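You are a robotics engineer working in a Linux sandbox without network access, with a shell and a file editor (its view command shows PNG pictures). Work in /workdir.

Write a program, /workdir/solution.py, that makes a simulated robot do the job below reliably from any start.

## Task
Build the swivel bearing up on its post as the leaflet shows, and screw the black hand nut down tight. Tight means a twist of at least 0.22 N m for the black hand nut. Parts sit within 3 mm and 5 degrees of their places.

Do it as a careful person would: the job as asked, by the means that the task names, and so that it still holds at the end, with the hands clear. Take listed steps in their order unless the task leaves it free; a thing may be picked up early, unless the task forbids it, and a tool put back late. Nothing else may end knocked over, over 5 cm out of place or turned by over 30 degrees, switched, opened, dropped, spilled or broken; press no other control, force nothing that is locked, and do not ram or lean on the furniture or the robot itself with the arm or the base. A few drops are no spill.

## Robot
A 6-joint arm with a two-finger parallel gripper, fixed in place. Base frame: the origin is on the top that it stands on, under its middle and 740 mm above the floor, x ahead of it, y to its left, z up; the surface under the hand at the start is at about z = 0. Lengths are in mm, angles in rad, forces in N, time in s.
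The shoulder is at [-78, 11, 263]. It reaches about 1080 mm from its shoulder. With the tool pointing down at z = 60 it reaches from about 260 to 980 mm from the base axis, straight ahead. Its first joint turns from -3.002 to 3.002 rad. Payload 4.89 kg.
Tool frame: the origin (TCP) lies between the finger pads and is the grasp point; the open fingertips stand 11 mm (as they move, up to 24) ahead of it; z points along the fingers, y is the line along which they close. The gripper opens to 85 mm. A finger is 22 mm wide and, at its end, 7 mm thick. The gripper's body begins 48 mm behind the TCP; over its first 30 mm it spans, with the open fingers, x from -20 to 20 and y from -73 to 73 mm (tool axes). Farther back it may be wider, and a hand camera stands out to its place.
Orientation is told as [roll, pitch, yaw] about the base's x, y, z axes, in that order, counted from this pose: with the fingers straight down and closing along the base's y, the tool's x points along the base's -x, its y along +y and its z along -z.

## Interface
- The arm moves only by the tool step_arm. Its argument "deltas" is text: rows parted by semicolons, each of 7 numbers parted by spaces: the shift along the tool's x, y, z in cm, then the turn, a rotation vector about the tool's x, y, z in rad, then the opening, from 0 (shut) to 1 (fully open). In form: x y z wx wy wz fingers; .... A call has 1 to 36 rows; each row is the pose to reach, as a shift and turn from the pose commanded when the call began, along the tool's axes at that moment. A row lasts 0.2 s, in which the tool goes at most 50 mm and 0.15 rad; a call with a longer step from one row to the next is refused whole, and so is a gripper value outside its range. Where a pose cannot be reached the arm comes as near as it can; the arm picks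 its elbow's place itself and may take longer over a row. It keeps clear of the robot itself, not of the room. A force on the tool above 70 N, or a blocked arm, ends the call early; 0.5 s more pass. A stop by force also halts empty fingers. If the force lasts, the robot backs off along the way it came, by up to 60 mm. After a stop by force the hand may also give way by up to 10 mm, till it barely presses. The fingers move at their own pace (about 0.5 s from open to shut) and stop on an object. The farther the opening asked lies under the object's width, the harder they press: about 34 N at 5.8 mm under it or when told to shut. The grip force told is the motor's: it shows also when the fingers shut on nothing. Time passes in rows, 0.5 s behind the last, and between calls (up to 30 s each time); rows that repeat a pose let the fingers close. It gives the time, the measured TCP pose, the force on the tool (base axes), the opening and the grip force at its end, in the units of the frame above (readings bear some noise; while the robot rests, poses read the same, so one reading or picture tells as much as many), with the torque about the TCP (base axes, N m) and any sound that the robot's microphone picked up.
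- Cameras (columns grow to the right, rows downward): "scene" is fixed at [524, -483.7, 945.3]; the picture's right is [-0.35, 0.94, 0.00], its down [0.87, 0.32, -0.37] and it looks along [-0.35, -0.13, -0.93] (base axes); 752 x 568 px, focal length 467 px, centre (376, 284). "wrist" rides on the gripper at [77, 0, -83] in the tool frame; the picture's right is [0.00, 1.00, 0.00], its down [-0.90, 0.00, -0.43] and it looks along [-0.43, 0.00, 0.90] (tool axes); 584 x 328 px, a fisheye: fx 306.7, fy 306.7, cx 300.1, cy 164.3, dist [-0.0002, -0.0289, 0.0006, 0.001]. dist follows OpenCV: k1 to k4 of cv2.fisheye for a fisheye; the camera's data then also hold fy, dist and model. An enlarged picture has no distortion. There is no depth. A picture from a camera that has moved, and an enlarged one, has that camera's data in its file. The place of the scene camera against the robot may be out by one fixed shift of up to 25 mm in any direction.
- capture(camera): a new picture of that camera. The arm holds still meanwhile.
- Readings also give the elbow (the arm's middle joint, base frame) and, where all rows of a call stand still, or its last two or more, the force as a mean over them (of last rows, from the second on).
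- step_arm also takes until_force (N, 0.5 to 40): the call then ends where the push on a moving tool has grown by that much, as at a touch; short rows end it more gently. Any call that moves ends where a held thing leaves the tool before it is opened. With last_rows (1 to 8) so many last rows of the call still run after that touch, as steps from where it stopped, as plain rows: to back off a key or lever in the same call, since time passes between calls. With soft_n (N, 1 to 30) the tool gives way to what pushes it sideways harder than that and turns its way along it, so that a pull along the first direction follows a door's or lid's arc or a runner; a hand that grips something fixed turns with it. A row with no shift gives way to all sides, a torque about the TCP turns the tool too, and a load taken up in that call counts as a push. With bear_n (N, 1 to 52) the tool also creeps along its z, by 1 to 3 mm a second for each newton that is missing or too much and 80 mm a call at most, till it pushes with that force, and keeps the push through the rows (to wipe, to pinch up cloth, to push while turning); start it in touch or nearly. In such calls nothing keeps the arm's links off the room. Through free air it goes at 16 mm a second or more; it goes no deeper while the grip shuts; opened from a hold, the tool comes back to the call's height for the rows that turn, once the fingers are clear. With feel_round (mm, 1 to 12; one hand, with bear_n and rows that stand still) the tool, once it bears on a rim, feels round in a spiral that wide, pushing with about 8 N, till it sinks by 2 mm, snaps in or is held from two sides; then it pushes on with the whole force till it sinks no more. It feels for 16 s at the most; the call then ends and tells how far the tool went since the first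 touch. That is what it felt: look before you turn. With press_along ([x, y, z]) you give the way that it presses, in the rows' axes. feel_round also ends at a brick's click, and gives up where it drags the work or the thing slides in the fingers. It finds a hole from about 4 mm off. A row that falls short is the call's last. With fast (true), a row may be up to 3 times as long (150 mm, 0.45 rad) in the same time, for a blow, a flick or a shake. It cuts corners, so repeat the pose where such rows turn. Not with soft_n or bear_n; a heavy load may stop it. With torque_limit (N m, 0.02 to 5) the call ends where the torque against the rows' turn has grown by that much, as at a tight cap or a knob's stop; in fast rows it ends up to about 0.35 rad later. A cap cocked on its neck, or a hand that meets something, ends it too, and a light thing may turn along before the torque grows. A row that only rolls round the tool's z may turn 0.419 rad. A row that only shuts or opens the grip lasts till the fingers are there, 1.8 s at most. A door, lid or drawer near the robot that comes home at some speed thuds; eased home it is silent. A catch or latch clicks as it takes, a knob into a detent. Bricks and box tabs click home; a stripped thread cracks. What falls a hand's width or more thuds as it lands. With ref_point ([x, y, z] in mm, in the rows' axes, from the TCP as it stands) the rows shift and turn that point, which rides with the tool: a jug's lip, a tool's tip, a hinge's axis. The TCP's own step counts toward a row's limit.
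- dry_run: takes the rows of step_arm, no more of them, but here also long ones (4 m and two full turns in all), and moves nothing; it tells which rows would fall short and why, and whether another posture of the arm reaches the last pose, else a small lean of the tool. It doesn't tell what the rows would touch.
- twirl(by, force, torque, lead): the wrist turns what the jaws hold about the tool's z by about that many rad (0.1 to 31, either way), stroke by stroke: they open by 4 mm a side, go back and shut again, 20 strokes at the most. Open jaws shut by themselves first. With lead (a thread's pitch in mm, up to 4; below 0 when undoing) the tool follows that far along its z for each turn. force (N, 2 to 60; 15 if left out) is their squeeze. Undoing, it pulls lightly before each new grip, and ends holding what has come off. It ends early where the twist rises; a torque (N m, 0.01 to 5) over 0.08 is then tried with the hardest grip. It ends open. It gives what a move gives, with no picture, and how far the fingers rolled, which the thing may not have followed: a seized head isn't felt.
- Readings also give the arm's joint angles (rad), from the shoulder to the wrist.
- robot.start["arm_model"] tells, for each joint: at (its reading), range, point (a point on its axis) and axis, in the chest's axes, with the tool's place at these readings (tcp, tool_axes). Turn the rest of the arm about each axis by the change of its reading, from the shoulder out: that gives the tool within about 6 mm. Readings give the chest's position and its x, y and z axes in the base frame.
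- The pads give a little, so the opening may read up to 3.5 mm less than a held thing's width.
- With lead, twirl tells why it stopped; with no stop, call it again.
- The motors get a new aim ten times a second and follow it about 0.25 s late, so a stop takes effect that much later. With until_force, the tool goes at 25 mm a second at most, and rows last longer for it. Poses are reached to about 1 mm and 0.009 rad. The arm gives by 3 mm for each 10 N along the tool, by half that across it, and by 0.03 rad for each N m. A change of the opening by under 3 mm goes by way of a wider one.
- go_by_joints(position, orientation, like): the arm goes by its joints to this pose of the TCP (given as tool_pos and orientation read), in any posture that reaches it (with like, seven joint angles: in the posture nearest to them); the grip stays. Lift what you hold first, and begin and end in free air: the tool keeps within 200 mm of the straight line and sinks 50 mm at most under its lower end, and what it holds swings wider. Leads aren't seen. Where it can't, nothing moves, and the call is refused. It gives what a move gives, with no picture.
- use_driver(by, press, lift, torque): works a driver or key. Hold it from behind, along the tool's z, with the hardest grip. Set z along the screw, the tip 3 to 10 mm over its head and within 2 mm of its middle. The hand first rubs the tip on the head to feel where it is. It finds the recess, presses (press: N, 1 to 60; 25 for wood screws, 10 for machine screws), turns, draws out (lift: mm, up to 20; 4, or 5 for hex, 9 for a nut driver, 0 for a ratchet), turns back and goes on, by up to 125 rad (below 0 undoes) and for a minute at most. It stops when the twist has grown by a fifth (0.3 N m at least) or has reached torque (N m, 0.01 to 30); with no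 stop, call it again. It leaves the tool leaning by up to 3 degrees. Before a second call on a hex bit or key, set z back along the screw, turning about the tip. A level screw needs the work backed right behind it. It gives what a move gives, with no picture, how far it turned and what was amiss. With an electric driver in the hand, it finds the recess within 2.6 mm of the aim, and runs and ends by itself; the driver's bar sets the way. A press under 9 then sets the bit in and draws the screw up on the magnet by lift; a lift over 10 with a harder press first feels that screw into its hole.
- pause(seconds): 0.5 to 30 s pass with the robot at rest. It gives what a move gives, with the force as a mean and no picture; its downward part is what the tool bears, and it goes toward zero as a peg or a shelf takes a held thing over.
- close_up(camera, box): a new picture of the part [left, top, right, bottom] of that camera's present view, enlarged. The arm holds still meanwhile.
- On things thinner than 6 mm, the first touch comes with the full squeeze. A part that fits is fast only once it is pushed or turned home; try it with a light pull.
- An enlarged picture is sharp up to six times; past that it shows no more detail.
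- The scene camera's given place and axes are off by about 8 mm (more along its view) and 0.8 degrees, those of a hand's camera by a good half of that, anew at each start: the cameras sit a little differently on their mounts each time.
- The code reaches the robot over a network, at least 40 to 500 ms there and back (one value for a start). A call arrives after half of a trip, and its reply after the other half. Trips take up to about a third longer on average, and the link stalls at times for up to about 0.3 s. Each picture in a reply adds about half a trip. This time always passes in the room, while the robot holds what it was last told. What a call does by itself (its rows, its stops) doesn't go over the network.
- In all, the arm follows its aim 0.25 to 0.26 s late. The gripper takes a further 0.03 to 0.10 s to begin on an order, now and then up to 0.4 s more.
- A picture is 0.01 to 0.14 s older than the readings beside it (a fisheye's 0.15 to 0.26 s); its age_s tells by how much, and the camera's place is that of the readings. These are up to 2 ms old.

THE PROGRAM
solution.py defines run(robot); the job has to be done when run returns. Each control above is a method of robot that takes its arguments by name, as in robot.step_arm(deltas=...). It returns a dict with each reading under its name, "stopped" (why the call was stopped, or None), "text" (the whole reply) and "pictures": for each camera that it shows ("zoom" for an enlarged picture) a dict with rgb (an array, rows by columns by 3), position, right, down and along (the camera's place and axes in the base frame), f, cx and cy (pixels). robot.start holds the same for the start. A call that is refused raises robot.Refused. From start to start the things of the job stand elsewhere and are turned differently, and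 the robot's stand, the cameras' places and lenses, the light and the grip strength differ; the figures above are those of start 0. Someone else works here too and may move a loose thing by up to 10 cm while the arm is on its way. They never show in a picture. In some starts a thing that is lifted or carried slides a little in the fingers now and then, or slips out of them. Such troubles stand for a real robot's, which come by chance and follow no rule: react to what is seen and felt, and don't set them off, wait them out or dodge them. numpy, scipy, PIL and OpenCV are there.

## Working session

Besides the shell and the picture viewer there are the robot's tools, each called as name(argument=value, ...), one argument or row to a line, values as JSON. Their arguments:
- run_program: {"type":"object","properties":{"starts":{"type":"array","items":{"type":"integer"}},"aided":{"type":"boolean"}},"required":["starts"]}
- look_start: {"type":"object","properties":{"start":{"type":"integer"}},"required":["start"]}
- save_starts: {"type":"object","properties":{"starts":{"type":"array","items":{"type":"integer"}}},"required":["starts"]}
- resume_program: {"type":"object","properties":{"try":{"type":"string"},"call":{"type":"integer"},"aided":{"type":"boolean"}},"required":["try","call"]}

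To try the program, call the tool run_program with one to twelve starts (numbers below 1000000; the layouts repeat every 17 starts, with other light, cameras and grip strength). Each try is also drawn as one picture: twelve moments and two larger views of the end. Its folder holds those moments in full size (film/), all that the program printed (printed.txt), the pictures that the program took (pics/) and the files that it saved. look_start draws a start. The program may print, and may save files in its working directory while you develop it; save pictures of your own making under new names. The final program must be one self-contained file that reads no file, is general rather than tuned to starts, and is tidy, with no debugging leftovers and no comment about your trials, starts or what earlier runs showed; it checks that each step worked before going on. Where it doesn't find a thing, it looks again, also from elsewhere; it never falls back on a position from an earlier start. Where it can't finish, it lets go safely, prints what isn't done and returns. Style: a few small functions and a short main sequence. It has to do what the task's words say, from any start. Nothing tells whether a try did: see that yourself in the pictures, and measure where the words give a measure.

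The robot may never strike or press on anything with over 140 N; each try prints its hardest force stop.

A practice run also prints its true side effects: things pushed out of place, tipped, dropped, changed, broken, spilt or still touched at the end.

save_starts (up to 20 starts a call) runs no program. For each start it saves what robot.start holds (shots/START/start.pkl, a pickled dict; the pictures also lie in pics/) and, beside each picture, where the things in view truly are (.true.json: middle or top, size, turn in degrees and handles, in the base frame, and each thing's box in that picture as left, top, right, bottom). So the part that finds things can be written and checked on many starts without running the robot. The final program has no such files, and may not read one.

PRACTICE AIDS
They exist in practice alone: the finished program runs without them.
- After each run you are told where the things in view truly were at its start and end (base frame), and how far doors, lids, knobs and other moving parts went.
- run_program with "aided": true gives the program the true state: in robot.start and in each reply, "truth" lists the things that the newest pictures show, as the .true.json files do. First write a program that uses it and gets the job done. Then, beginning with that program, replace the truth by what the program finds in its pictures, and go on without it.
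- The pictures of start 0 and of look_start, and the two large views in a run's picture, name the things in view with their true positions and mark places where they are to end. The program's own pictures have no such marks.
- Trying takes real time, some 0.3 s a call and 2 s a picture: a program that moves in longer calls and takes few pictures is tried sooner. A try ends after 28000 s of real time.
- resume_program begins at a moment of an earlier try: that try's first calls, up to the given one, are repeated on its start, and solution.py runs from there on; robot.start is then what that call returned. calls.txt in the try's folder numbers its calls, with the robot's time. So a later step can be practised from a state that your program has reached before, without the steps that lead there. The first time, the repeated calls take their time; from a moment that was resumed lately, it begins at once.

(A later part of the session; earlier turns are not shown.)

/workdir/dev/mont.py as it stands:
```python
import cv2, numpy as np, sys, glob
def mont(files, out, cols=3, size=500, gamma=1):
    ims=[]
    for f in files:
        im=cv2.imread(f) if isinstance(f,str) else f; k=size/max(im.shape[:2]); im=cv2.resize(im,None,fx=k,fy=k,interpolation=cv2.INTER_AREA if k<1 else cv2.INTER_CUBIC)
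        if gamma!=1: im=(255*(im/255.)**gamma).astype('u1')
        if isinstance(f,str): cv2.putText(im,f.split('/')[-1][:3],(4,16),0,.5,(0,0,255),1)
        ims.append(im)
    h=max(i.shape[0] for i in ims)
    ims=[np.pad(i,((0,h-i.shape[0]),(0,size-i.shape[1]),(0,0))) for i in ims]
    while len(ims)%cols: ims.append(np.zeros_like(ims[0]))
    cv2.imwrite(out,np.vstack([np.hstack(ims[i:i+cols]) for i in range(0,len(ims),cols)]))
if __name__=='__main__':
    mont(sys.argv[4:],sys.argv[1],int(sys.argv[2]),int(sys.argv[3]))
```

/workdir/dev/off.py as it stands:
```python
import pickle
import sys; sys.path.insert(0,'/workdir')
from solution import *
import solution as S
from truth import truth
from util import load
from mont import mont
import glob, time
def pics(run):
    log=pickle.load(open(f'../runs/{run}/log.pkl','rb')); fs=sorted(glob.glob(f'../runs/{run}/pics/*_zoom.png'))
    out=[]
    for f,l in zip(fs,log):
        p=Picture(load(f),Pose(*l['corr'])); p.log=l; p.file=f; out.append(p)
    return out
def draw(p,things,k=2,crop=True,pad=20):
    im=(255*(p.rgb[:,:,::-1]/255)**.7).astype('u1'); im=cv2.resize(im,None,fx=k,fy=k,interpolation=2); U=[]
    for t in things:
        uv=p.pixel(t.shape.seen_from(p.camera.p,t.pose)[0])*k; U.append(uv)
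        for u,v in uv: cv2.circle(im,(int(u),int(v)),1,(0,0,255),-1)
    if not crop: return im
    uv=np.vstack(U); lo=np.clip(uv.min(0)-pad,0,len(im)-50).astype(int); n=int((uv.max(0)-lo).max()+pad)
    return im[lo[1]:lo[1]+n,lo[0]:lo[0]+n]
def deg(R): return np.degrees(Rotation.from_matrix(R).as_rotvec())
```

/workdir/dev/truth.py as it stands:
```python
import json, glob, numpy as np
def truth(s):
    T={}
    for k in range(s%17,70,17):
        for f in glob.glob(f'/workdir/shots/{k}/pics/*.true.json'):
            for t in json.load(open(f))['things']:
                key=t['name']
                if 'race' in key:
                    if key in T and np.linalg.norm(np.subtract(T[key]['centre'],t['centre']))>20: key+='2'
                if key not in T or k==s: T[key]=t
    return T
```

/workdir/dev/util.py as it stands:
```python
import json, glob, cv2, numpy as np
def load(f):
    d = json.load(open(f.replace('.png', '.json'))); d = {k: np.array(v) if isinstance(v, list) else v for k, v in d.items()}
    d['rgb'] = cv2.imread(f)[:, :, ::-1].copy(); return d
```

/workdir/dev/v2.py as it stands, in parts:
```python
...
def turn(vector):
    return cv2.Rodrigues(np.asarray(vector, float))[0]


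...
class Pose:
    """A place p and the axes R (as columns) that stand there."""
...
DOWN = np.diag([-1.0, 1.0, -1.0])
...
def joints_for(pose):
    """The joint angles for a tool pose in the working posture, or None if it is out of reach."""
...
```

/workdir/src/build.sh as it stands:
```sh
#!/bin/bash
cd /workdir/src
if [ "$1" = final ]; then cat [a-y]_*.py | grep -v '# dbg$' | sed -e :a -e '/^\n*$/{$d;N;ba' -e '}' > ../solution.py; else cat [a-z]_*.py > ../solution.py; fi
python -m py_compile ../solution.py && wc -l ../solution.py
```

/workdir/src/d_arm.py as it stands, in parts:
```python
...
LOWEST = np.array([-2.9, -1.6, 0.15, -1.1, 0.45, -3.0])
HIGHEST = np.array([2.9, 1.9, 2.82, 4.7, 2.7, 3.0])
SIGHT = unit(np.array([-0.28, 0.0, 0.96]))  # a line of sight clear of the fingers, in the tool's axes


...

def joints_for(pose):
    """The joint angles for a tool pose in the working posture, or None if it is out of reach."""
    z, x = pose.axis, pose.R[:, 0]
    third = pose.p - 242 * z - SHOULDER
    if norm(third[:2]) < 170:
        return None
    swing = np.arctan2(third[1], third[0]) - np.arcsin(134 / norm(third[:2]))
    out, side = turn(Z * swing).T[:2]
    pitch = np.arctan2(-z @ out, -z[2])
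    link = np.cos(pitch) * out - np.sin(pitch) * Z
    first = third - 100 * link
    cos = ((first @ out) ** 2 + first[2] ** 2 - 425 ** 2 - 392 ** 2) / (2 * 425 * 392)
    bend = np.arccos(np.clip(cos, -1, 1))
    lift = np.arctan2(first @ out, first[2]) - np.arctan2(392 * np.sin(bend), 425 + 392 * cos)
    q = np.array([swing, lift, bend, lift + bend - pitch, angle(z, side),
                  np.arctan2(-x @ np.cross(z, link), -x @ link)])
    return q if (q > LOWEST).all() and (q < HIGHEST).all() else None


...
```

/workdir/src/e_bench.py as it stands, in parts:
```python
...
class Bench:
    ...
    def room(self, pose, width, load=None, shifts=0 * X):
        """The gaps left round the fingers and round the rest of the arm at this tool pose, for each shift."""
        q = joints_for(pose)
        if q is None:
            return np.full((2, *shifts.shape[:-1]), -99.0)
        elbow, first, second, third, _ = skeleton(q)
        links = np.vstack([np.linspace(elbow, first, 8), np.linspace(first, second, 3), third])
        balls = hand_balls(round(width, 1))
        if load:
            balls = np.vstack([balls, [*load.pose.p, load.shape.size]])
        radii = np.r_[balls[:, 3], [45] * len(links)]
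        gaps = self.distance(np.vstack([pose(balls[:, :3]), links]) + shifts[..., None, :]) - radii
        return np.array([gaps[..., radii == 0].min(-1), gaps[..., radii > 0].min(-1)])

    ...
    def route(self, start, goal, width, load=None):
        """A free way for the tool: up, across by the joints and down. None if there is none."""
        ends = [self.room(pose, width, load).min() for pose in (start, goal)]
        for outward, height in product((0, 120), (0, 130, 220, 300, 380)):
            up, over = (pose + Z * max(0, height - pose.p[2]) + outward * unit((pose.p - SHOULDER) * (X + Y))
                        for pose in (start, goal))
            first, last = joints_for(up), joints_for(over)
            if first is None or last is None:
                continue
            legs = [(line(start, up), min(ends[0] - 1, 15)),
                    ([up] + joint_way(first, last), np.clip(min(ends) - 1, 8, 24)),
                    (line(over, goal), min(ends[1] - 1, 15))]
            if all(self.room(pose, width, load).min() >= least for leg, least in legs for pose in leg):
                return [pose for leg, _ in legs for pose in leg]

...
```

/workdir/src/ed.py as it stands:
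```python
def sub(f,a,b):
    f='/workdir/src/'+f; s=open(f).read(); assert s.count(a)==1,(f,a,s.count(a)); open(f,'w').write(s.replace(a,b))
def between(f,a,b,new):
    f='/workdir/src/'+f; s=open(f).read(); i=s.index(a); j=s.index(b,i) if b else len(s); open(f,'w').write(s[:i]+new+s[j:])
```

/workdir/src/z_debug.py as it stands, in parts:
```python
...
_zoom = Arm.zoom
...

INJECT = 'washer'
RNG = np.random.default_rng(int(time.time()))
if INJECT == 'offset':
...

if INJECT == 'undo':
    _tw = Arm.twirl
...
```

```bash
cd /workdir/dev; python - <<'E'
from off import *
log=pickle.load(open('../runs/045_start11/log.pkl','rb'))
S.LOWEST=S.LOWEST-1; S.HIGHEST=S.HIGHEST+1
for l in log[-3:]: print(l['tool'][0], S.joints_for(Pose(*l['tool'])))
st=pickle.load(open('../shots/11/start.pkl','rb'))
m=st['arm_model']; print([ (j['range']) for j in (m['joints'] if 'joints' in m else m)])
E
tail -12 ../runs/045_start11/calls.txt
```

```text
149 440.0 s step_arm
150 444.3 s step_arm
151 445.5 s step_arm
152 447.1 s step_arm
153 448.2 s step_arm
154 449.7 s step_arm
155 451.7 s step_arm
156 452.9 s step_arm
157 452.9 s close_up
158 456.8 s step_arm
159 458.3 s step_arm
160 459.8 s step_armTraceback (most recent call last):
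  File "<stdin>", line 2, in <module>
FileNotFoundError: [Errno 2] No such file or directory: '../runs/045_start11/log.pkl'
```

```bash
cd /workdir/dev; python - <<'E'
from off import *
import json
f=sorted(glob.glob('../runs/045_start11/pics/*_zoom.json'))[-1]
st=pickle.load(open('../shots/11/start.pkl','rb'))
m=st['arm_model']; print(m if not isinstance(m,dict) else {k:(v if k!='joints' else [j['range'] for j in v]) for k,v in m.items()})
print(open(f).read()[:900])
E
```

```text
{'at': [-1.04755, 0.12043, 0.0, 1.77622, 1.89682, 1.57115, -1.04807], 'range': [[-2.96706, 2.96706], [-1.65806, 1.95477], [0.0, 0.0], [0.03491, 2.86234], [-1.15192, 4.76475], [-2.96706, 2.96706], [-3.05433, 3.05433]], 'point': [[60.0, 0.0, 0.0], [179.5, 69.0, 0.0], [179.5, 69.0, 0.0], [91.6, -40.7, 422.0], [277.1, -362.4, 296.5], [387.1, -299.0, 296.5], [437.1, -385.6, 196.6]], 'axis': [[0.0, 0.0, 1.0], [0.8662, 0.4997, 0.0], [0.0, 0.0, 0.0], [0.8662, 0.4997, 0.0], [-0.8662, -0.4997, 0.0], [-0.4997, 0.8662, -0.0003], [-0.0001, -0.0004, -1.0]], 'slides': [False, False, False, False, False, False, False], 'tcp': [437.1, -385.7, 54.5], 'tool_axes': [[-1.0, -0.0006, 0.0001], [-0.0006, 1.0, -0.0004], [-0.0001, -0.0004, -1.0]]}
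{"position": [605.9, 101.7, 218.5], "right": [0.0083, -1.0, 0.0014], "down": [-0.904, -0.0069, 0.4276], "along": [-0.4276, -0.0048, -0.904], "f": 643.9, "cx": 310.5, "cy": 169.1, "age_s": 0.227}
```

```bash
cd /workdir/dev; python - <<'E'
from off import *
S.LOWEST=S.LOWEST-1; S.HIGHEST=S.HIGHEST+1
p=Pose([528.9,101.6,135],turn(Z*np.pi)@DOWN@turn(Z*0.0)); print(p.R, S.joints_for(p))
E
```

```text
[[ 1.0000000e+00 -1.2246468e-16  0.0000000e+00]
 [-1.2246468e-16 -1.0000000e+00  0.0000000e+00]
 [ 0.0000000e+00  0.0000000e+00 -1.0000000e+00]] [-0.06968007  0.25115433  2.18195922  2.43311356  1.57079633  3.07191259]
```

```bash
cd /workdir/src && python - <<'E'
from ed import *
sub('d_arm.py', '''def joints_for(pose):
    """The joint angles for a tool pose in the working posture, or None if it is out of reach."""''',
'''def joints_for(pose, slack=0.0):
    """The joint angles for a tool pose in the working posture, or None if they pass the limits and their slack."""''')
sub('d_arm.py', "return q if (q > LOWEST).all() and (q < HIGHEST).all() else None", "return q if (q > LOWEST - slack).all() and (q < HIGHEST + slack).all() else None")
sub('d_arm.py', "HIGHEST = np.array([2.9, 1.9, 2.82, 4.7, 2.7, 3.0])\n", "HIGHEST = np.array([2.9, 1.9, 2.82, 4.7, 2.7, 3.0])\nSLACK = 0.12  # how far a joint may stand past the limits within which goals are chosen\n")
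sub('e_bench.py', "        q = joints_for(pose)\n", "        q = joints_for(pose, SLACK)\n")
sub('e_bench.py', "first, last = joints_for(up), joints_for(over)", "first, last = joints_for(up, SLACK), joints_for(over)")
s=open('z_debug.py').read().replace("INJECT = 'washer'\nRNG","INJECT = 'loose'\nRNG")
s=s.replace("if INJECT == 'undo':","if INJECT == 'undo':")
open('z_debug.py','w').write(s)
E
grep -n "joints_for" [a-h]_*.py; ./build.sh
```

```text
d_arm.py:25:def joints_for(pose, slack=0.0):
d_arm.py:142:        q = joints_for(pose)
d_arm.py:157:        q, wanted = self.joints, joints_for(self.pose)
e_bench.py:55:        q = joints_for(pose, SLACK)
e_bench.py:79:            first, last = joints_for(up, SLACK), joints_for(over)
1455 ../solution.py
```

run_program(
  starts=[2,9],
  aided=true,
)

```text
start 2: the program ran to its end; ended at 899 s after 264 calls; force stops 0; side effects: none; picture: runs/046_start2/film.png
truly, at the start (base frame, mm): steel bearing race middle [429.0, -237.0, 15.0], turned 57.0 degrees; brass ball cage middle [230.0, -246.0, 16.0], turned -82.0 degrees; steel bearing race middle [739.0, -273.0, 14.0], turned 12.0 degrees; white lower bush middle [312.0, -216.0, 21.0], turned 19.0 degrees; brown swivel hub middle [652.0, 12.0, 28.0], turned 72.0 degrees; blue upper bush middle [545.0, -200.0, 23.0], turned -177.0 degrees; wide top washer middle [690.0, -195.0, 22.0], turned 0.0 degrees; black hand nut middle [364.0, -6.0, 14.0], turned -140.0 degrees; swivel leaflet middle [438.0, -423.0, 133.0], turned 179.0 degrees; swivel post middle [470.0, -110.0, 79.0], turned -180.0 degrees; swivel job board middle [470.0, -145.0, 13.0], turned -180.0 degrees
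truly, at the end (base frame, mm): steel bearing race middle [470.0, -110.0, 45.0], turned 74.0 degrees; brass ball cage middle [470.0, -110.0, 53.0], turned -30.0 degrees; steel bearing race middle [470.0, -110.0, 62.0], turned 30.0 degrees; white lower bush middle [470.0, -110.0, 76.0], turned 47.0 degrees; brown swivel hub middle [471.0, -110.0, 98.0], turned 56.0 degrees; blue upper bush middle [470.0, -110.0, 122.0], turned -169.0 degrees; wide top washer middle [470.0, -109.0, 135.0], turned -6.0 degrees; black hand nut middle [470.0, -110.0, 145.0], turned -58.0 degrees; swivel post middle [470.0, -110.0, 79.0], turned -180.0 degrees; swivel job board middle [470.0, -145.0, 13.0], turned 180.0 degrees; swivel leaflet middle [438.0, -423.0, 133.0], turned 179.0 degrees
The black hand nut slipped from the fingers.
The nut stopped at a twist of 0.60 N m.
The bearing is built and the nut is tight.
cpu 233 calls 264 pics 49 t 898.5

start 9: the program ran to its end; ended at 929 s after 276 calls; force stops 0; side effects: none; picture: runs/046_start9/film.png
truly, at the start (base frame, mm): steel bearing race middle [697.0, -103.0, 15.0], turned 129.0 degrees; brass ball cage middle [386.0, -220.0, 16.0], turned 91.0 degrees; steel bearing race middle [582.0, -13.0, 13.0], turned -87.0 degrees; white lower bush middle [426.0, -12.0, 18.0], turned 103.0 degrees; brown swivel hub middle [713.0, -183.0, 39.0], turned -53.0 degrees; blue upper bush middle [251.0, -143.0, 23.0], turned -68.0 degrees; wide top washer middle [640.0, -195.0, 22.0], turned 0.0 degrees; black hand nut middle [483.0, -212.0, 19.0], turned 3.0 degrees; swivel post middle [420.0, -110.0, 79.0], turned 180.0 degrees; swivel job board middle [420.0, -145.0, 13.0], turned 180.0 degrees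; swivel leaflet middle [348.0, -406.0, 133.0], turned -179.0 degrees
truly, at the end (base frame, mm): steel bearing race middle [419.0, -110.0, 45.0], turned 108.0 degrees; brass ball cage middle [419.0, -110.0, 53.0], turned 113.0 degrees; steel bearing race middle [419.0, -110.0, 62.0], turned -117.0 degrees; white lower bush middle [420.0, -110.0, 76.0], turned 70.0 degrees; brown swivel hub middle [420.0, -110.0, 98.0], turned -63.0 degrees; blue upper bush middle [420.0, -110.0, 122.0], turned -36.0 degrees; wide top washer middle [420.0, -111.0, 135.0], turned -9.0 degrees; black hand nut middle [420.0, -110.0, 145.0], turned 85.0 degrees; swivel post middle [420.0, -110.0, 79.0], turned 180.0 degrees; swivel job board middle [420.0, -145.0, 13.0], turned 180.0 degrees; swivel leaflet middle [348.0, -406.0, 133.0], turned -179.0 degrees
The steel race was not gripped; looking again.
The black hand nut slipped from the fingers.
The nut stopped at a twist of 0.60 N m.
The bearing is built and the nut is tight.
cpu 239 calls 276 pics 50 t 928.5
```

```bash
cd /workdir/runs; for s in 2 9; do echo == $s; grep -n "black hand nut" -A60 046_start$s/notes.txt | cut -c1-150 | head -48; done; head -14 046_start9/notes.txt | cut -c1-160; cd ../src; sed -i "s/^INJECT = 'loose'/INJECT = 'undo'/" z_debug.py; ./build.sh
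```

```text
== 2
44:40 black hand nut 0.76 [361.4 -10.7 8.9] lean 29 err [-2.6 -4.7 -5.1] true lean 21
45-41   ring 0.84 8.40
46-41   near 0.70 [365.1 -6.1 14.6] lean 21 err [1.1 -0.1 0.6] true lean 21 vs 0.70 [-0.7 -2.0 -1.6] 0.0
47-42   ring 0.91 8.10
48-42   near 0.69 [364.8 -6.9 14.5] lean 20 err [0.82 -0.93 0.48] true lean 21 vs 0.69 [-0.3 -1.2 -1.3] 0.0
49-42   grip 39.20 [-0.22 0.06 0.21] tilt 0.36 pitch 0.00 [0.10 0.50 0.40]
50-43   hand 0.72 [470.2 -113.4 175.3] lean 1 err [0.2 -1.4 -0.7] true lean 1 vs 1.00 [-0.4 1.3 0.9] 0.8
51-43   stop stopped in row 5: the force on the tool changed by as much as was aske [469.8 -110.2 171.9] [0.20 -0.60 -0.10] 38.50
52-43   stop stopped in row 5: it sank and bears again, or is held from two sides;  [469.8 -110.2 171.9] [0.40 -0.60 -0.40] 38.50
53-43    rolled 16.41 6 None [0.01 0.00 -0.03]
54-44   on post 0.76 [0.1 -0.1 3.7] 0.48
55-45   on post 0.80 [-0.1 0.1 4.3] 1.16
56-46   on post 0.81 [0.4 0.2 3.9] 0.79
57:46 black hand nut 0.81 [470.8 -111.1 148.4] lean 1 err [0.8 -1.1 -0.6] true lean 0
58-47   ring 0.90 8.15
59-47   near 0.75 [470.8 -111.3 148.7] lean 1 err [0.8 -1.3 -0.3] true lean 0 vs 0.75 [0.00 0.00 0.00] 0.0
60-47   grip 39.50 [0.51 -0.02 0.58] tilt 0.00 pitch 0.01 [-1.7 0.8 1.9]
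61-47   take off [471.3 -111.3 164.5] 39.50
62-47   stop stopped in row 2: the force on the tool changed by as much as was aske [471.3 -111.3 164.5] [0.10 0.20 -0.40] 39.50
63-47    rolled -15.36 6 None [0.00 -0.02 0.01]
64-47   take off [469.9 -109.6 168.1] 39.50
65-47   stop stopped in row 2: the force on the tool changed by as much as was aske [469.9 -109.6 168.1] [0.30 0.30 -0.20] 39.50
66-47    rolled -3.14 2 it has come off its thread and is still held [0.03 0.01 0.00]
67-47   stop it has come off its thread and is still held [470.1 -110.1 173.5] [0.00 -0.30 -0.20] 39.50
68-47   take off [470.1 -110.1 173.5] 39.50
69-48   hand 0.73 [470.6 -111.7 175.3] lean 1 err [0.58 -0.71 -0.70] true lean 1 vs 1.00 [-0.9 1.1 -0.0] 0.5
70-48   stop stopped in row 5: the force on the tool changed by as much as was aske [470.6 -110.7 168.2] [-0.10 0.20 -0.20] 39.30
71-48   stop stopped in row 5: it sank and bears again, or is held from two sides;  [470.6 -110.6 168.2] [-0.40 -0.80 0.60] 39.30
72-48   nut felt [0.4 0.0 7.9] [-0.40 -0.80 0.60]
73-48    rolled 20.00 7 None [0.00 -0.02 -0.02]
74-48   twirl 0.00 2.61 [-0.50 0.20 0.30]
75-48    rolled 11.40 6 the twist at the wrist rose to the torque asked for [-0.02 0.03 -0.03]
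76-48   stop the twist at the wrist rose to the torque asked for [469.2 -109.6 160.1] [0.20 -0.50 -0.20] 57.80
77-48   twirl 0.60 -0.17 [0.20 -0.50 -0.20]
78-49   on post 0.74 [0.20 0.38 -0.88] 0.44
== 9
49:42 black hand nut 0.81 [484.0 -211.7 19.0] lean 1 err [1.0 0.3 0.0] true lean 0
50-43   ring 0.91 8.12
51-43   near 0.77 [484.2 -211.9 19.0] lean 1 err [1.2 0.1 0.0] true lean 0 vs 0.77 [-0.04 -0.16 -0.36] 0.0
52-43   grip 38.90 [0.14 -0.14 -0.66] tilt 0.00 pitch 0.01 [-0.30 -0.70 0.60]
53-44   hand 0.73 [423.0 -111.6 174.2] lean 0 err [1.0 -0.6 -0.8] true lean 1 vs 1.00 [-1.0 1.5 1.0] 0.1
54-44   stop stopped in row 5: the force on the tool changed by as much as was aske [419.6 -109.5 171.0] [3.3 -1.4 -4.6] 38.90
55-44   stop stopped in row 5: it sank and bears again, or is held from two sides;  [419.7 -109.5 170.9] [-0.80 0.10 0.20] 38.90
56-44    rolled 17.10 6 None [-0.04 -0.02 -0.04]
57-45   on post 0.75 [-0.2 0.1 3.1] 1.05
58-46   on post 0.80 [-0.1 0.0 3.3] 1.10
59-47   on post 0.74 [-0.1 -0.0 3.8] 1.08
60:47 black hand nut 0.74 [421.1 -110.4 148.3] lean 1 err [1.1 -0.4 -0.7] true lean 0
61-48   ring 0.91 8.17
62-48   near 0.71 [421.2 -110.7 148.7] lean 0 err [1.2 -0.7 -0.3] true lean 0 vs 0.71 [0.00 0.00 0.00] 0.0
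63-48   grip 39.30 [-0.86 -0.38 0.24] tilt 0.00 pitch 0.01 [-1.8 -2.9 0.5]
64-48   take off [420.2 -111.1 164.2] 39.30
65-48   stop stopped in row 2: the force on the tool changed by as much as was aske [420.2 -111.1 164.2] [-0.60 0.90 -0.10] 39.30
66-48    rolled -15.53 6 None [0.01 -0.01 0.00]
67-48   take off [420.0 -110.0 168.7] 38.60
68-48   stop stopped in row 2: the force on the tool changed by as much as was aske [420.0 -110.0 168.7] [0.40 1.00 0.80] 38.60
69-48    rolled -3.14 2 it has come off its thread and is still held [0.00 -0.01 0.02]
70-48   stop it has come off its thread and is still held [419.8 -109.7 174.7] [0.40 -0.40 -0.50] 38.60
71-48   take off [419.8 -109.7 174.7] 38.60
72-49   hand 0.68 [420.1 -111.7 175.3] lean 0 err [1.1 0.3 -0.7] true lean 1 vs 1.00 [-0.51 0.48 0.95] 0.4
73-49   stop stopped in row 5: the force on the tool changed by as much as was aske [419.8 -109.9 169.5] [0.60 -0.80 0.60] 38.60
74-49   stop stopped in row 5: it sank and bears again, or is held from two sides;  [419.7 -109.9 169.5] [1.2 -0.3 -0.1] 38.60
75-49   nut felt [0.0 0.2 8.6] [1.2 -0.3 -0.1]
76-49    rolled 20.00 7 None [-0.01 0.02 -0.01]
77-49   twirl 0.00 2.85 [0.40 -0.20 -0.10]
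78-49    rolled 12.37 6 None [0.00 0.04 0.01]
79-49   twirl 0.00 -0.25 [-0.10 0.30 0.00]
80-49    rolled 0.65 2 the twist at the wrist rose to the torque asked for [-0.01 0.02 -0.01]
81-49   stop the twist at the wrist rose to the torque asked for [418.3 -113.2 161.1] [0.00 -0.30 -0.30] 58.10
82-49   twirl 0.60 0.13 [0.00 -0.30 -0.30]
83-50   on post 0.76 [-0.49 0.00 -0.52] 0.62
5 POST 0.73 [421.1 -110.4 79.0] [-1.3 4.5 2.5] [0.34 0.57 0.34]
12 steel race 0.60 [698.5 -102.9 15.0] lean 1 err [1.5 0.1 0.0] true lean 0
13   near 0.66 [698.2 -103.0 15.0] lean 1 err [1.2 0.0 0.0] true lean 0 vs 0.66 [-0.10 -0.35 -0.85] 0.0
13   grip 41.20 [-0.14 -0.24 0.66] tilt 0.00 pitch 0.01 [-0.1 -0.2 2.3]
14 steel race 0.64 [618.7 -97.8 15.0] lean 0 err [1.7 1.2 0.0] true lean 0
15   near 0.69 [618.6 -98.5 15.0] lean 0 err [1.6 0.5 0.0] true lean 0 vs 0.69 [-0.2 -0.6 -1.6] 0.0
15   grip 49.60 [0.52 0.37 0.46] tilt 0.00 pitch 0.00 [0.40 -0.20 -0.10]
16   hand 0.80 [424.1 -109.7 169.0] lean 0 err [1.1 -0.7 -1.0] true lean 0 vs 1.00 [-1.0 1.1 1.2] 0.2
16   slid [0.2 -0.4 38.6] [0.05 -0.31 -0.15]
17   on post 0.71 [-0.12 0.00 0.35] 1.26
18 brass ball cage 0.77 [387.5 -219.5 15.5] lean 1 err [1.5 0.5 -0.5] true lean 0
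19   near 0.80 [387.6 -219.8 15.5] lean 1 err [1.6 0.2 -0.5] true lean 0 vs 0.80 [-0.5 -0.5 -1.8] 0.0
19   grip 46.30 [0.03 0.23 0.22] tilt 0.00 pitch 0.02 [0.3 0.3 1.2]
20   hand 0.78 [419.6 -112.2 170.7] lean 1 err [0.6 -1.2 -2.3] true lean 1 vs 1.00 [0.2 2.1 2.1] 0.6
1455 ../solution.py
```

run_program(
  starts=[3],
  aided=true,
)

```text
start 3: the program ran to its end; ended at 833 s after 262 calls; force stops 0; side effects: none; picture: runs/047_start3/film.png
truly, at the start (base frame, mm): steel bearing race middle [580.0, -146.0, 15.0], turned -9.0 degrees; brass ball cage middle [278.0, -219.0, 16.0], turned -78.0 degrees; steel bearing race middle [583.0, 46.0, 4.0], turned -24.0 degrees; white lower bush middle [186.0, -334.0, 21.0], turned 46.0 degrees; brown swivel hub middle [628.0, -265.0, 39.0], turned 140.0 degrees; blue upper bush middle [341.0, -104.0, 12.0], turned -45.0 degrees; wide top washer middle [690.0, -295.0, 22.0], turned 0.0 degrees; black hand nut middle [444.0, -364.0, 19.0], turned -125.0 degrees; swivel leaflet middle [434.0, -514.0, 133.0], turned -179.0 degrees; swivel job board middle [470.0, -245.0, 13.0], turned -180.0 degrees; swivel post middle [470.0, -210.0, 79.0], turned -180.0 degrees
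truly, at the end (base frame, mm): steel bearing race middle [470.0, -210.0, 45.0], turned -33.0 degrees; brass ball cage middle [470.0, -210.0, 53.0], turned -49.0 degrees; steel bearing race middle [470.0, -210.0, 62.0], turned -57.0 degrees; white lower bush middle [470.0, -210.0, 76.0], turned 93.0 degrees; brown swivel hub middle [470.0, -210.0, 98.0], turned 134.0 degrees; blue upper bush middle [470.0, -210.0, 122.0], turned -44.0 degrees; wide top washer middle [470.0, -210.0, 135.0], turned -14.0 degrees; black hand nut middle [470.0, -210.0, 145.0], turned -14.0 degrees; swivel post middle [470.0, -210.0, 79.0], turned 180.0 degrees; swivel job board middle [470.0, -245.0, 13.0], turned 180.0 degrees; swivel leaflet middle [434.0, -514.0, 133.0], turned -179.0 degrees
Setting the black hand nut down for a better grip.
The nut stopped at a twist of 0.60 N m.
The bearing is built and the nut is tight.
cpu 210 calls 262 pics 47 t 832.4
```

```bash
cd /workdir/src; sed -i "s/^INJECT = 'undo'/INJECT = 'flip'/" z_debug.py; ./build.sh
```

```text
1455 ../solution.py
```

run_program(
  starts=[5,12],
  aided=true,
)

```text
start 5: the program ran to its end; ended at 1057 s after 413 calls; force stops 0; side effects: none; picture: runs/048_start5/film.png
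truly, at the start (base frame, mm): steel bearing race middle [665.0, -172.0, 15.0], turned -75.0 degrees; brass ball cage middle [205.0, -162.0, 16.0], turned 86.0 degrees; steel bearing race middle [494.0, -233.0, 15.0], turned -31.0 degrees; white lower bush middle [185.0, -89.0, 10.0], turned -169.0 degrees; brown swivel hub middle [376.0, -93.0, 33.0], turned -152.0 degrees; blue upper bush middle [93.0, -332.0, 23.0], turned -118.0 degrees; wide top washer middle [590.0, -295.0, 22.0], turned 0.0 degrees; black hand nut middle [384.0, -375.0, 17.0], turned -112.0 degrees
truly, at the end (base frame, mm): steel bearing race middle [370.0, -210.0, 62.0], turned -97.0 degrees; brass ball cage middle [370.0, -210.0, 53.0], turned 106.0 degrees; steel bearing race middle [370.0, -210.0, 45.0], turned -40.0 degrees; white lower bush middle [370.0, -210.0, 76.0], turned -155.0 degrees; brown swivel hub middle [371.0, -210.0, 98.0], turned -179.0 degrees; blue upper bush middle [370.0, -210.0, 122.0], turned -68.0 degrees; wide top washer middle [371.0, -210.0, 135.0], turned -14.0 degrees; black hand nut middle [370.0, -210.0, 145.0], turned 149.0 degrees; swivel post middle [370.0, -210.0, 79.0], turned -180.0 degrees; swivel job board middle [370.0, -245.0, 13.0], turned 180.0 degrees; swivel leaflet middle [445.0, -524.0, 133.0], turned -179.0 degrees
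The steel race slipped from the fingers.
The steel race slipped from the fingers.
The black hand nut was not gripped; looking again.
Setting the black hand nut down for a better grip.
Setting the black hand nut down for a better grip.
Setting the black hand nut down for a better grip.
Setting the black hand nut down for a better grip.
Setting the black hand nut down for a better grip.
The nut stopped at a twist of 0.60 N m.
The bearing is built and the nut is tight.
cpu 280 calls 413 pics 73 t 1056.6

start 12: the program ran to its end; ended at 1157 s after 465 calls; force stops 0; side effects: none; picture: runs/048_start12/film.png
truly, at the start (base frame, mm): steel bearing race middle [782.0, -242.0, 11.0], turned -95.0 degrees; brass ball cage middle [453.0, -307.0, 16.0], turned -8.0 degrees; steel bearing race middle [641.0, -121.0, 15.0], turned 148.0 degrees; white lower bush middle [162.0, -330.0, 18.0], turned -15.0 degrees; brown swivel hub middle [349.0, -362.0, 39.0], turned -162.0 degrees; blue upper bush middle [254.0, -365.0, 23.0], turned 52.0 degrees; wide top washer middle [690.0, -295.0, 22.0], turned 0.0 degrees; black hand nut middle [333.0, -276.0, 19.0], turned -4.0 degrees; swivel post middle [470.0, -210.0, 79.0], turned -180.0 degrees
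truly, at the end (base frame, mm): steel bearing race middle [470.0, -210.0, 62.0], turned -116.0 degrees; brass ball cage middle [470.0, -210.0, 54.0], turned 0.0 degrees; steel bearing race middle [470.0, -210.0, 45.0], turned 127.0 degrees; white lower bush middle [470.0, -210.0, 76.0], turned 66.0 degrees; brown swivel hub middle [470.0, -210.0, 98.0], turned -138.0 degrees; blue upper bush middle [470.0, -210.0, 122.0], turned 87.0 degrees; wide top washer middle [631.0, -176.0, 13.0], turned 5.0 degrees; black hand nut middle [631.0, -176.0, 22.0], turned -55.0 degrees; swivel post middle [470.0, -210.0, 79.0], turned -180.0 degrees; swivel job board middle [470.0, -245.0, 13.0], turned 180.0 degrees
The brass ball cage was not gripped; looking again.
The washer slipped from the fingers.
Setting the black hand nut down for a better grip.
The black hand nut was not gripped; looking again.
The black hand nut was not gripped; looking again.
The black hand nut was not gripped; looking again.
Setting the black hand nut down for a better grip.
Setting the black hand nut down for a better grip.
Stopped: the washer was not found. Not done: washer, black hand nut
cpu 354 calls 465 pics 105 t 1156.9
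```

```bash
cd /workdir/runs; for s in 12 5; do echo == $s; grep "black hand nut" -A200 048_start$s/notes.txt | grep -v -E "ring|as much as was|dry" | cut -c1-150 | head -90; done
```

```text
== 12
47 black hand nut 0.75 [333.2 -277.3 19.0] lean 1 err [0.2 -1.3 0.0] true lean 0
48   near 0.70 [333.2 -277.4 19.0] lean 180 err [0.2 -1.4 0.0] true lean 0 vs 0.70 [0.01 -0.09 0.19] 180.0
48   grip 39.90 [0.56 0.13 -0.40] tilt 0.19 pitch 2.94 [0.40 0.20 -0.30]
48   set down [295.7 -322.8 38.0]
49   on post 0.85 [0.21 -0.40 -0.85] 0.72
50 black hand nut 0.38 [303.0 -311.5 31.7] lean 90 err [-0.0 -1.5 0.7] true lean 90
51   near 0.50 [301.1 -313.1 31.0] lean 90 err [-1.9 -3.1 0.0] true lean 90 vs 0.50 [1.7 1.3 -0.7] 180.0
52   near 0.58 [303.2 -311.5 31.0] lean 90 err [0.2 -1.5 0.0] true lean 90 vs 0.58 [-0.63 -0.30 -0.63] 180.0
53   near 0.58 [303.5 -310.4 31.0] lean 90 err [0.54 -0.44 0.03] true lean 90 vs 0.58 [-1.3 -1.4 -1.0] 180.0
54 black hand nut 0.44 [302.8 -313.3 32.6] lean 90 err [-0.2 -3.3 1.6] true lean 90
55   near 0.53 [300.9 -313.4 31.1] lean 90 err [-2.1 -3.4 0.1] true lean 90 vs 0.53 [1.8 1.3 -0.8] 180.0
56   near 0.57 [303.5 -311.5 31.0] lean 90 err [0.5 -1.5 0.0] true lean 90 vs 0.57 [-0.84 -0.37 -0.81] 180.0
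57   near 0.58 [303.5 -310.5 31.0] lean 90 err [0.47 -0.45 0.01] true lean 90 vs 0.58 [-1.2 -1.3 -1.0] 180.0
58 black hand nut 0.53 [303.0 -311.7 31.1] lean 89 err [0.0 -1.7 0.1] true lean 90
59   near 0.59 [301.2 -313.0 31.1] lean 90 err [-1.8 -3.0 0.1] true lean 90 vs 0.59 [1.5 1.1 -0.6] 180.0
60   near 0.58 [303.6 -311.4 31.0] lean 90 err [0.6 -1.4 0.0] true lean 90 vs 0.58 [-0.71 -0.33 -0.69] 180.0
61   near 0.57 [304.0 -310.1 31.0] lean 90 err [1.0 -0.1 0.0] true lean 90 vs 0.57 [-1.6 -1.7 -1.3] 180.0
62   not there black hand nut [304.0 -310.1 31.0] 0.20
63 black hand nut 0.49 [303.1 -311.1 31.2] lean 92 err [0.1 -1.1 0.2] true lean 90
64   near 0.53 [303.3 -311.2 31.1] lean 90 err [0.3 -1.2 0.1] true lean 90 vs 0.53 [-0.73 -0.36 -0.67] 180.0
64   grip 38.90 [-0.68 -0.41 0.24] tilt 0.45 pitch 1.18 [0.50 -0.20 0.30]
65   hand 0.66 [471.0 -213.1 172.6] lean 1 err [-0.0 -1.1 -0.4] true lean 179 vs 1.00 [-0.4 0.7 2.0] 1.3
65   set down [640.0 -161.8 29.4]
66   on post 0.80 [0.27 -0.51 -0.26] 0.71
67 black hand nut 0.70 [630.7 -178.5 19.0] lean 1 err [0.74 -0.54 0.00] true lean 180
68   near 0.67 [630.3 -178.5 19.0] lean 1 err [0.26 -0.50 0.00] true lean 180 vs 0.67 [0.13 -0.40 -0.88] 0.0
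68   grip 39.60 [0.24 -0.40 0.14] tilt 0.00 pitch 0.01 [-0.10 0.30 -0.10]
69   hand 0.57 [469.1 -210.9 172.6] lean 1 err [-0.9 -0.9 -1.4] true lean 179 vs 1.00 [0.3 0.4 1.4] 1.3
69   stop stopped in row 5: it sank and bears again, or is held from two sides;  [469.6 -210.2 162.8] [0.20 0.60 -0.30] 39.60
69   nut felt [-1.0 1.0 -1.5] [0.20 0.60 -0.30]
69   take off [469.6 -210.3 162.8] 39.60
69   set down [631.1 -176.7 38.8]
70   on post None
71   on post None
72   on post None
83   not there washer [-140.0 -271.7 17.7] 0.10
91   not there washer [519.0 -174.3 19.0] 0.26
103   on post None
104   on post None
105   on post None
== 5
47 black hand nut 0.67 [383.1 -373.6 18.1] lean 35 err [-0.9 1.4 1.1] true lean 34
48   near 0.67 [383.3 -373.9 18.0] lean 145 err [-0.7 1.1 1.0] true lean 34 vs 0.67 [0.01 -0.13 -0.65] 180.0
49   gone None
50 black hand nut 0.72 [430.0 -400.1 8.0] lean 1 err [-0.97 0.90 0.00] true lean 0
51   near 0.72 [430.0 -399.5 8.0] lean 180 err [-1.0 1.5 0.0] true lean 0 vs 0.72 [0.06 -0.23 -0.54] 180.0
51   grip 38.90 [-0.45 0.07 0.02] tilt 0.20 pitch 2.95 [0.70 -0.20 -0.70]
51   set down [520.6 -187.3 38.4]
52   on post 0.63 [-0.45 -0.24 0.21] 0.40
53 black hand nut 0.53 [525.2 -176.6 31.1] lean 90 err [-0.76 0.43 0.05] true lean 90
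54   near 0.59 [524.4 -177.7 31.0] lean 90 err [-1.6 -0.7 0.0] true lean 90 vs 0.59 [0.9 1.5 -0.7] 180.0
55   near 0.67 [526.6 -174.1 31.0] lean 90 err [0.6 2.9 0.0] true lean 90 vs 0.67 [-1.1 -1.8 -0.8] 180.0
55   grip 39.10 [-0.05 0.05 0.28] tilt 0.78 pitch 0.79 [-0.2 -0.1 1.2]
56   hand 0.68 [368.6 -210.1 172.7] lean 1 err [-1.4 0.9 -0.3] true lean 180 vs 1.00 [1.4 -0.9 3.5] 1.0
56   set down [542.1 -171.2 36.0]
57   on post 0.68 [0.00 -0.00 -0.23] 1.63
58 black hand nut 0.71 [528.5 -171.5 19.0] lean 1 err [-0.5 1.5 0.0] true lean 180
59   near 0.64 [528.0 -171.6 19.0] lean 1 err [-1.0 1.4 0.0] true lean 180 vs 0.64 [0.26 -0.17 -0.73] 0.0
59   grip 39.80 [0.25 -0.49 -0.16] tilt 0.00 pitch 0.01 [-0.1 -1.1 0.5]
60   hand 0.57 [370.5 -210.0 170.3] lean 3 err [-0.5 1.0 -1.7] true lean 178 vs 1.00 [-0.6 0.7 4.8] 3.0
60   stop stopped in row 5: it sank and bears again, or is held from two sides;  [368.7 -208.5 166.3] [0.2 -1.2 -0.1] 39.30
60   nut felt [0.5 0.6 -1.0] [0.2 -1.2 -0.1]
60   take off [368.7 -208.5 166.3] 39.30
60   set down [527.8 -174.1 41.8]
61   on post 0.75 [0.59 0.34 -0.37] 0.99
62 black hand nut 0.72 [528.1 -173.1 19.0] lean 1 err [-0.9 1.9 0.0] true lean 180
63   near 0.65 [528.1 -173.2 19.0] lean 179 err [-0.9 1.8 0.0] true lean 180 vs 0.65 [0.14 -0.15 -0.46] 180.0
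64   near 0.60 [528.0 -174.0 19.0] lean 179 err [-1.0 1.0 0.0] true lean 180 vs 0.60 [0.17 0.29 -0.56] 180.0
64   grip 40.00 [0.46 0.64 0.24] tilt 0.98 pitch 2.15 [-0.50 0.20 0.10]
64   set down [532.7 -187.7 42.5]
65   on post 0.84 [0.69 0.40 -0.61] 0.93
66 black hand nut 0.43 [532.9 -171.3 31.0] lean 90 err [-0.11 0.65 0.00] true lean 90
67   near 0.52 [532.2 -169.0 31.1] lean 90 err [-0.8 3.0 0.1] true lean 90 vs 0.52 [0.5 -2.2 -0.8] 0.0
67   grip 39.40 [-0.31 0.37 -0.36] tilt 0.79 pitch 0.79 [0.5 0.4 1.2]
68   hand 0.84 [367.0 -206.5 171.5] lean 1 err [-1.0 1.5 0.5] true lean 1 vs 1.00 [0.9 -0.8 3.8] 0.6
68   set down [533.3 -163.4 36.8]
69   on post 0.79 [0.2 -0.4 -1.3] 0.93
70 black hand nut 0.78 [529.4 -173.8 19.0] lean 1 err [-0.6 1.2 0.0] true lean 0
71   near 0.73 [529.3 -173.9 19.0] lean 1 err [-0.7 1.1 0.0] true lean 0 vs 0.73 [-0.08 -0.23 0.56] 0.0
71   grip 39.60 [-0.63 0.79 0.74] tilt 0.00 pitch 0.01 [0.0 1.7 3.2]
72   hand 0.63 [367.0 -208.5 174.1] lean 1 err [-0.98 0.54 -0.89] true lean 1 vs 1.00 [1.8 -0.8 0.6] 0.7
72   stop stopped in row 5: it sank and bears again, or is held from two sides;  [370.4 -209.2 172.1] [0.90 0.10 0.60] 39.60
72   nut felt [0.0 -0.1 8.0] [0.90 0.10 0.60]
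72    rolled 20.00 7 None [-0.01 0.01 0.03]
72   twirl 0.00 2.05 [0.30 -0.40 0.10]
72    rolled 11.59 6 the twist at the wrist rose to the torque asked for [0.00 -0.01 0.02]
72   stop the twist at the wrist rose to the torque asked for [370.0 -210.1 162.7] [0.80 -0.20 0.70] 58.20
72   twirl 0.60 -1.38 [0.80 -0.20 0.70]
73   on post 0.72 [0.43 0.23 -0.99] 0.94
```

```bash
cd /workdir/src; sed -i "s/^INJECT = 'flip'/INJECT = None/" z_debug.py; ./build.sh final; cp ../solution.py ../dev/v3.py; grep -n -E "say\(|tell\(|dbg" ../solution.py; python -m pyflakes ../solution.py 2>&1 | head
```

```text
1275 ../solution.py
python3.13: No module named pyflakes
```

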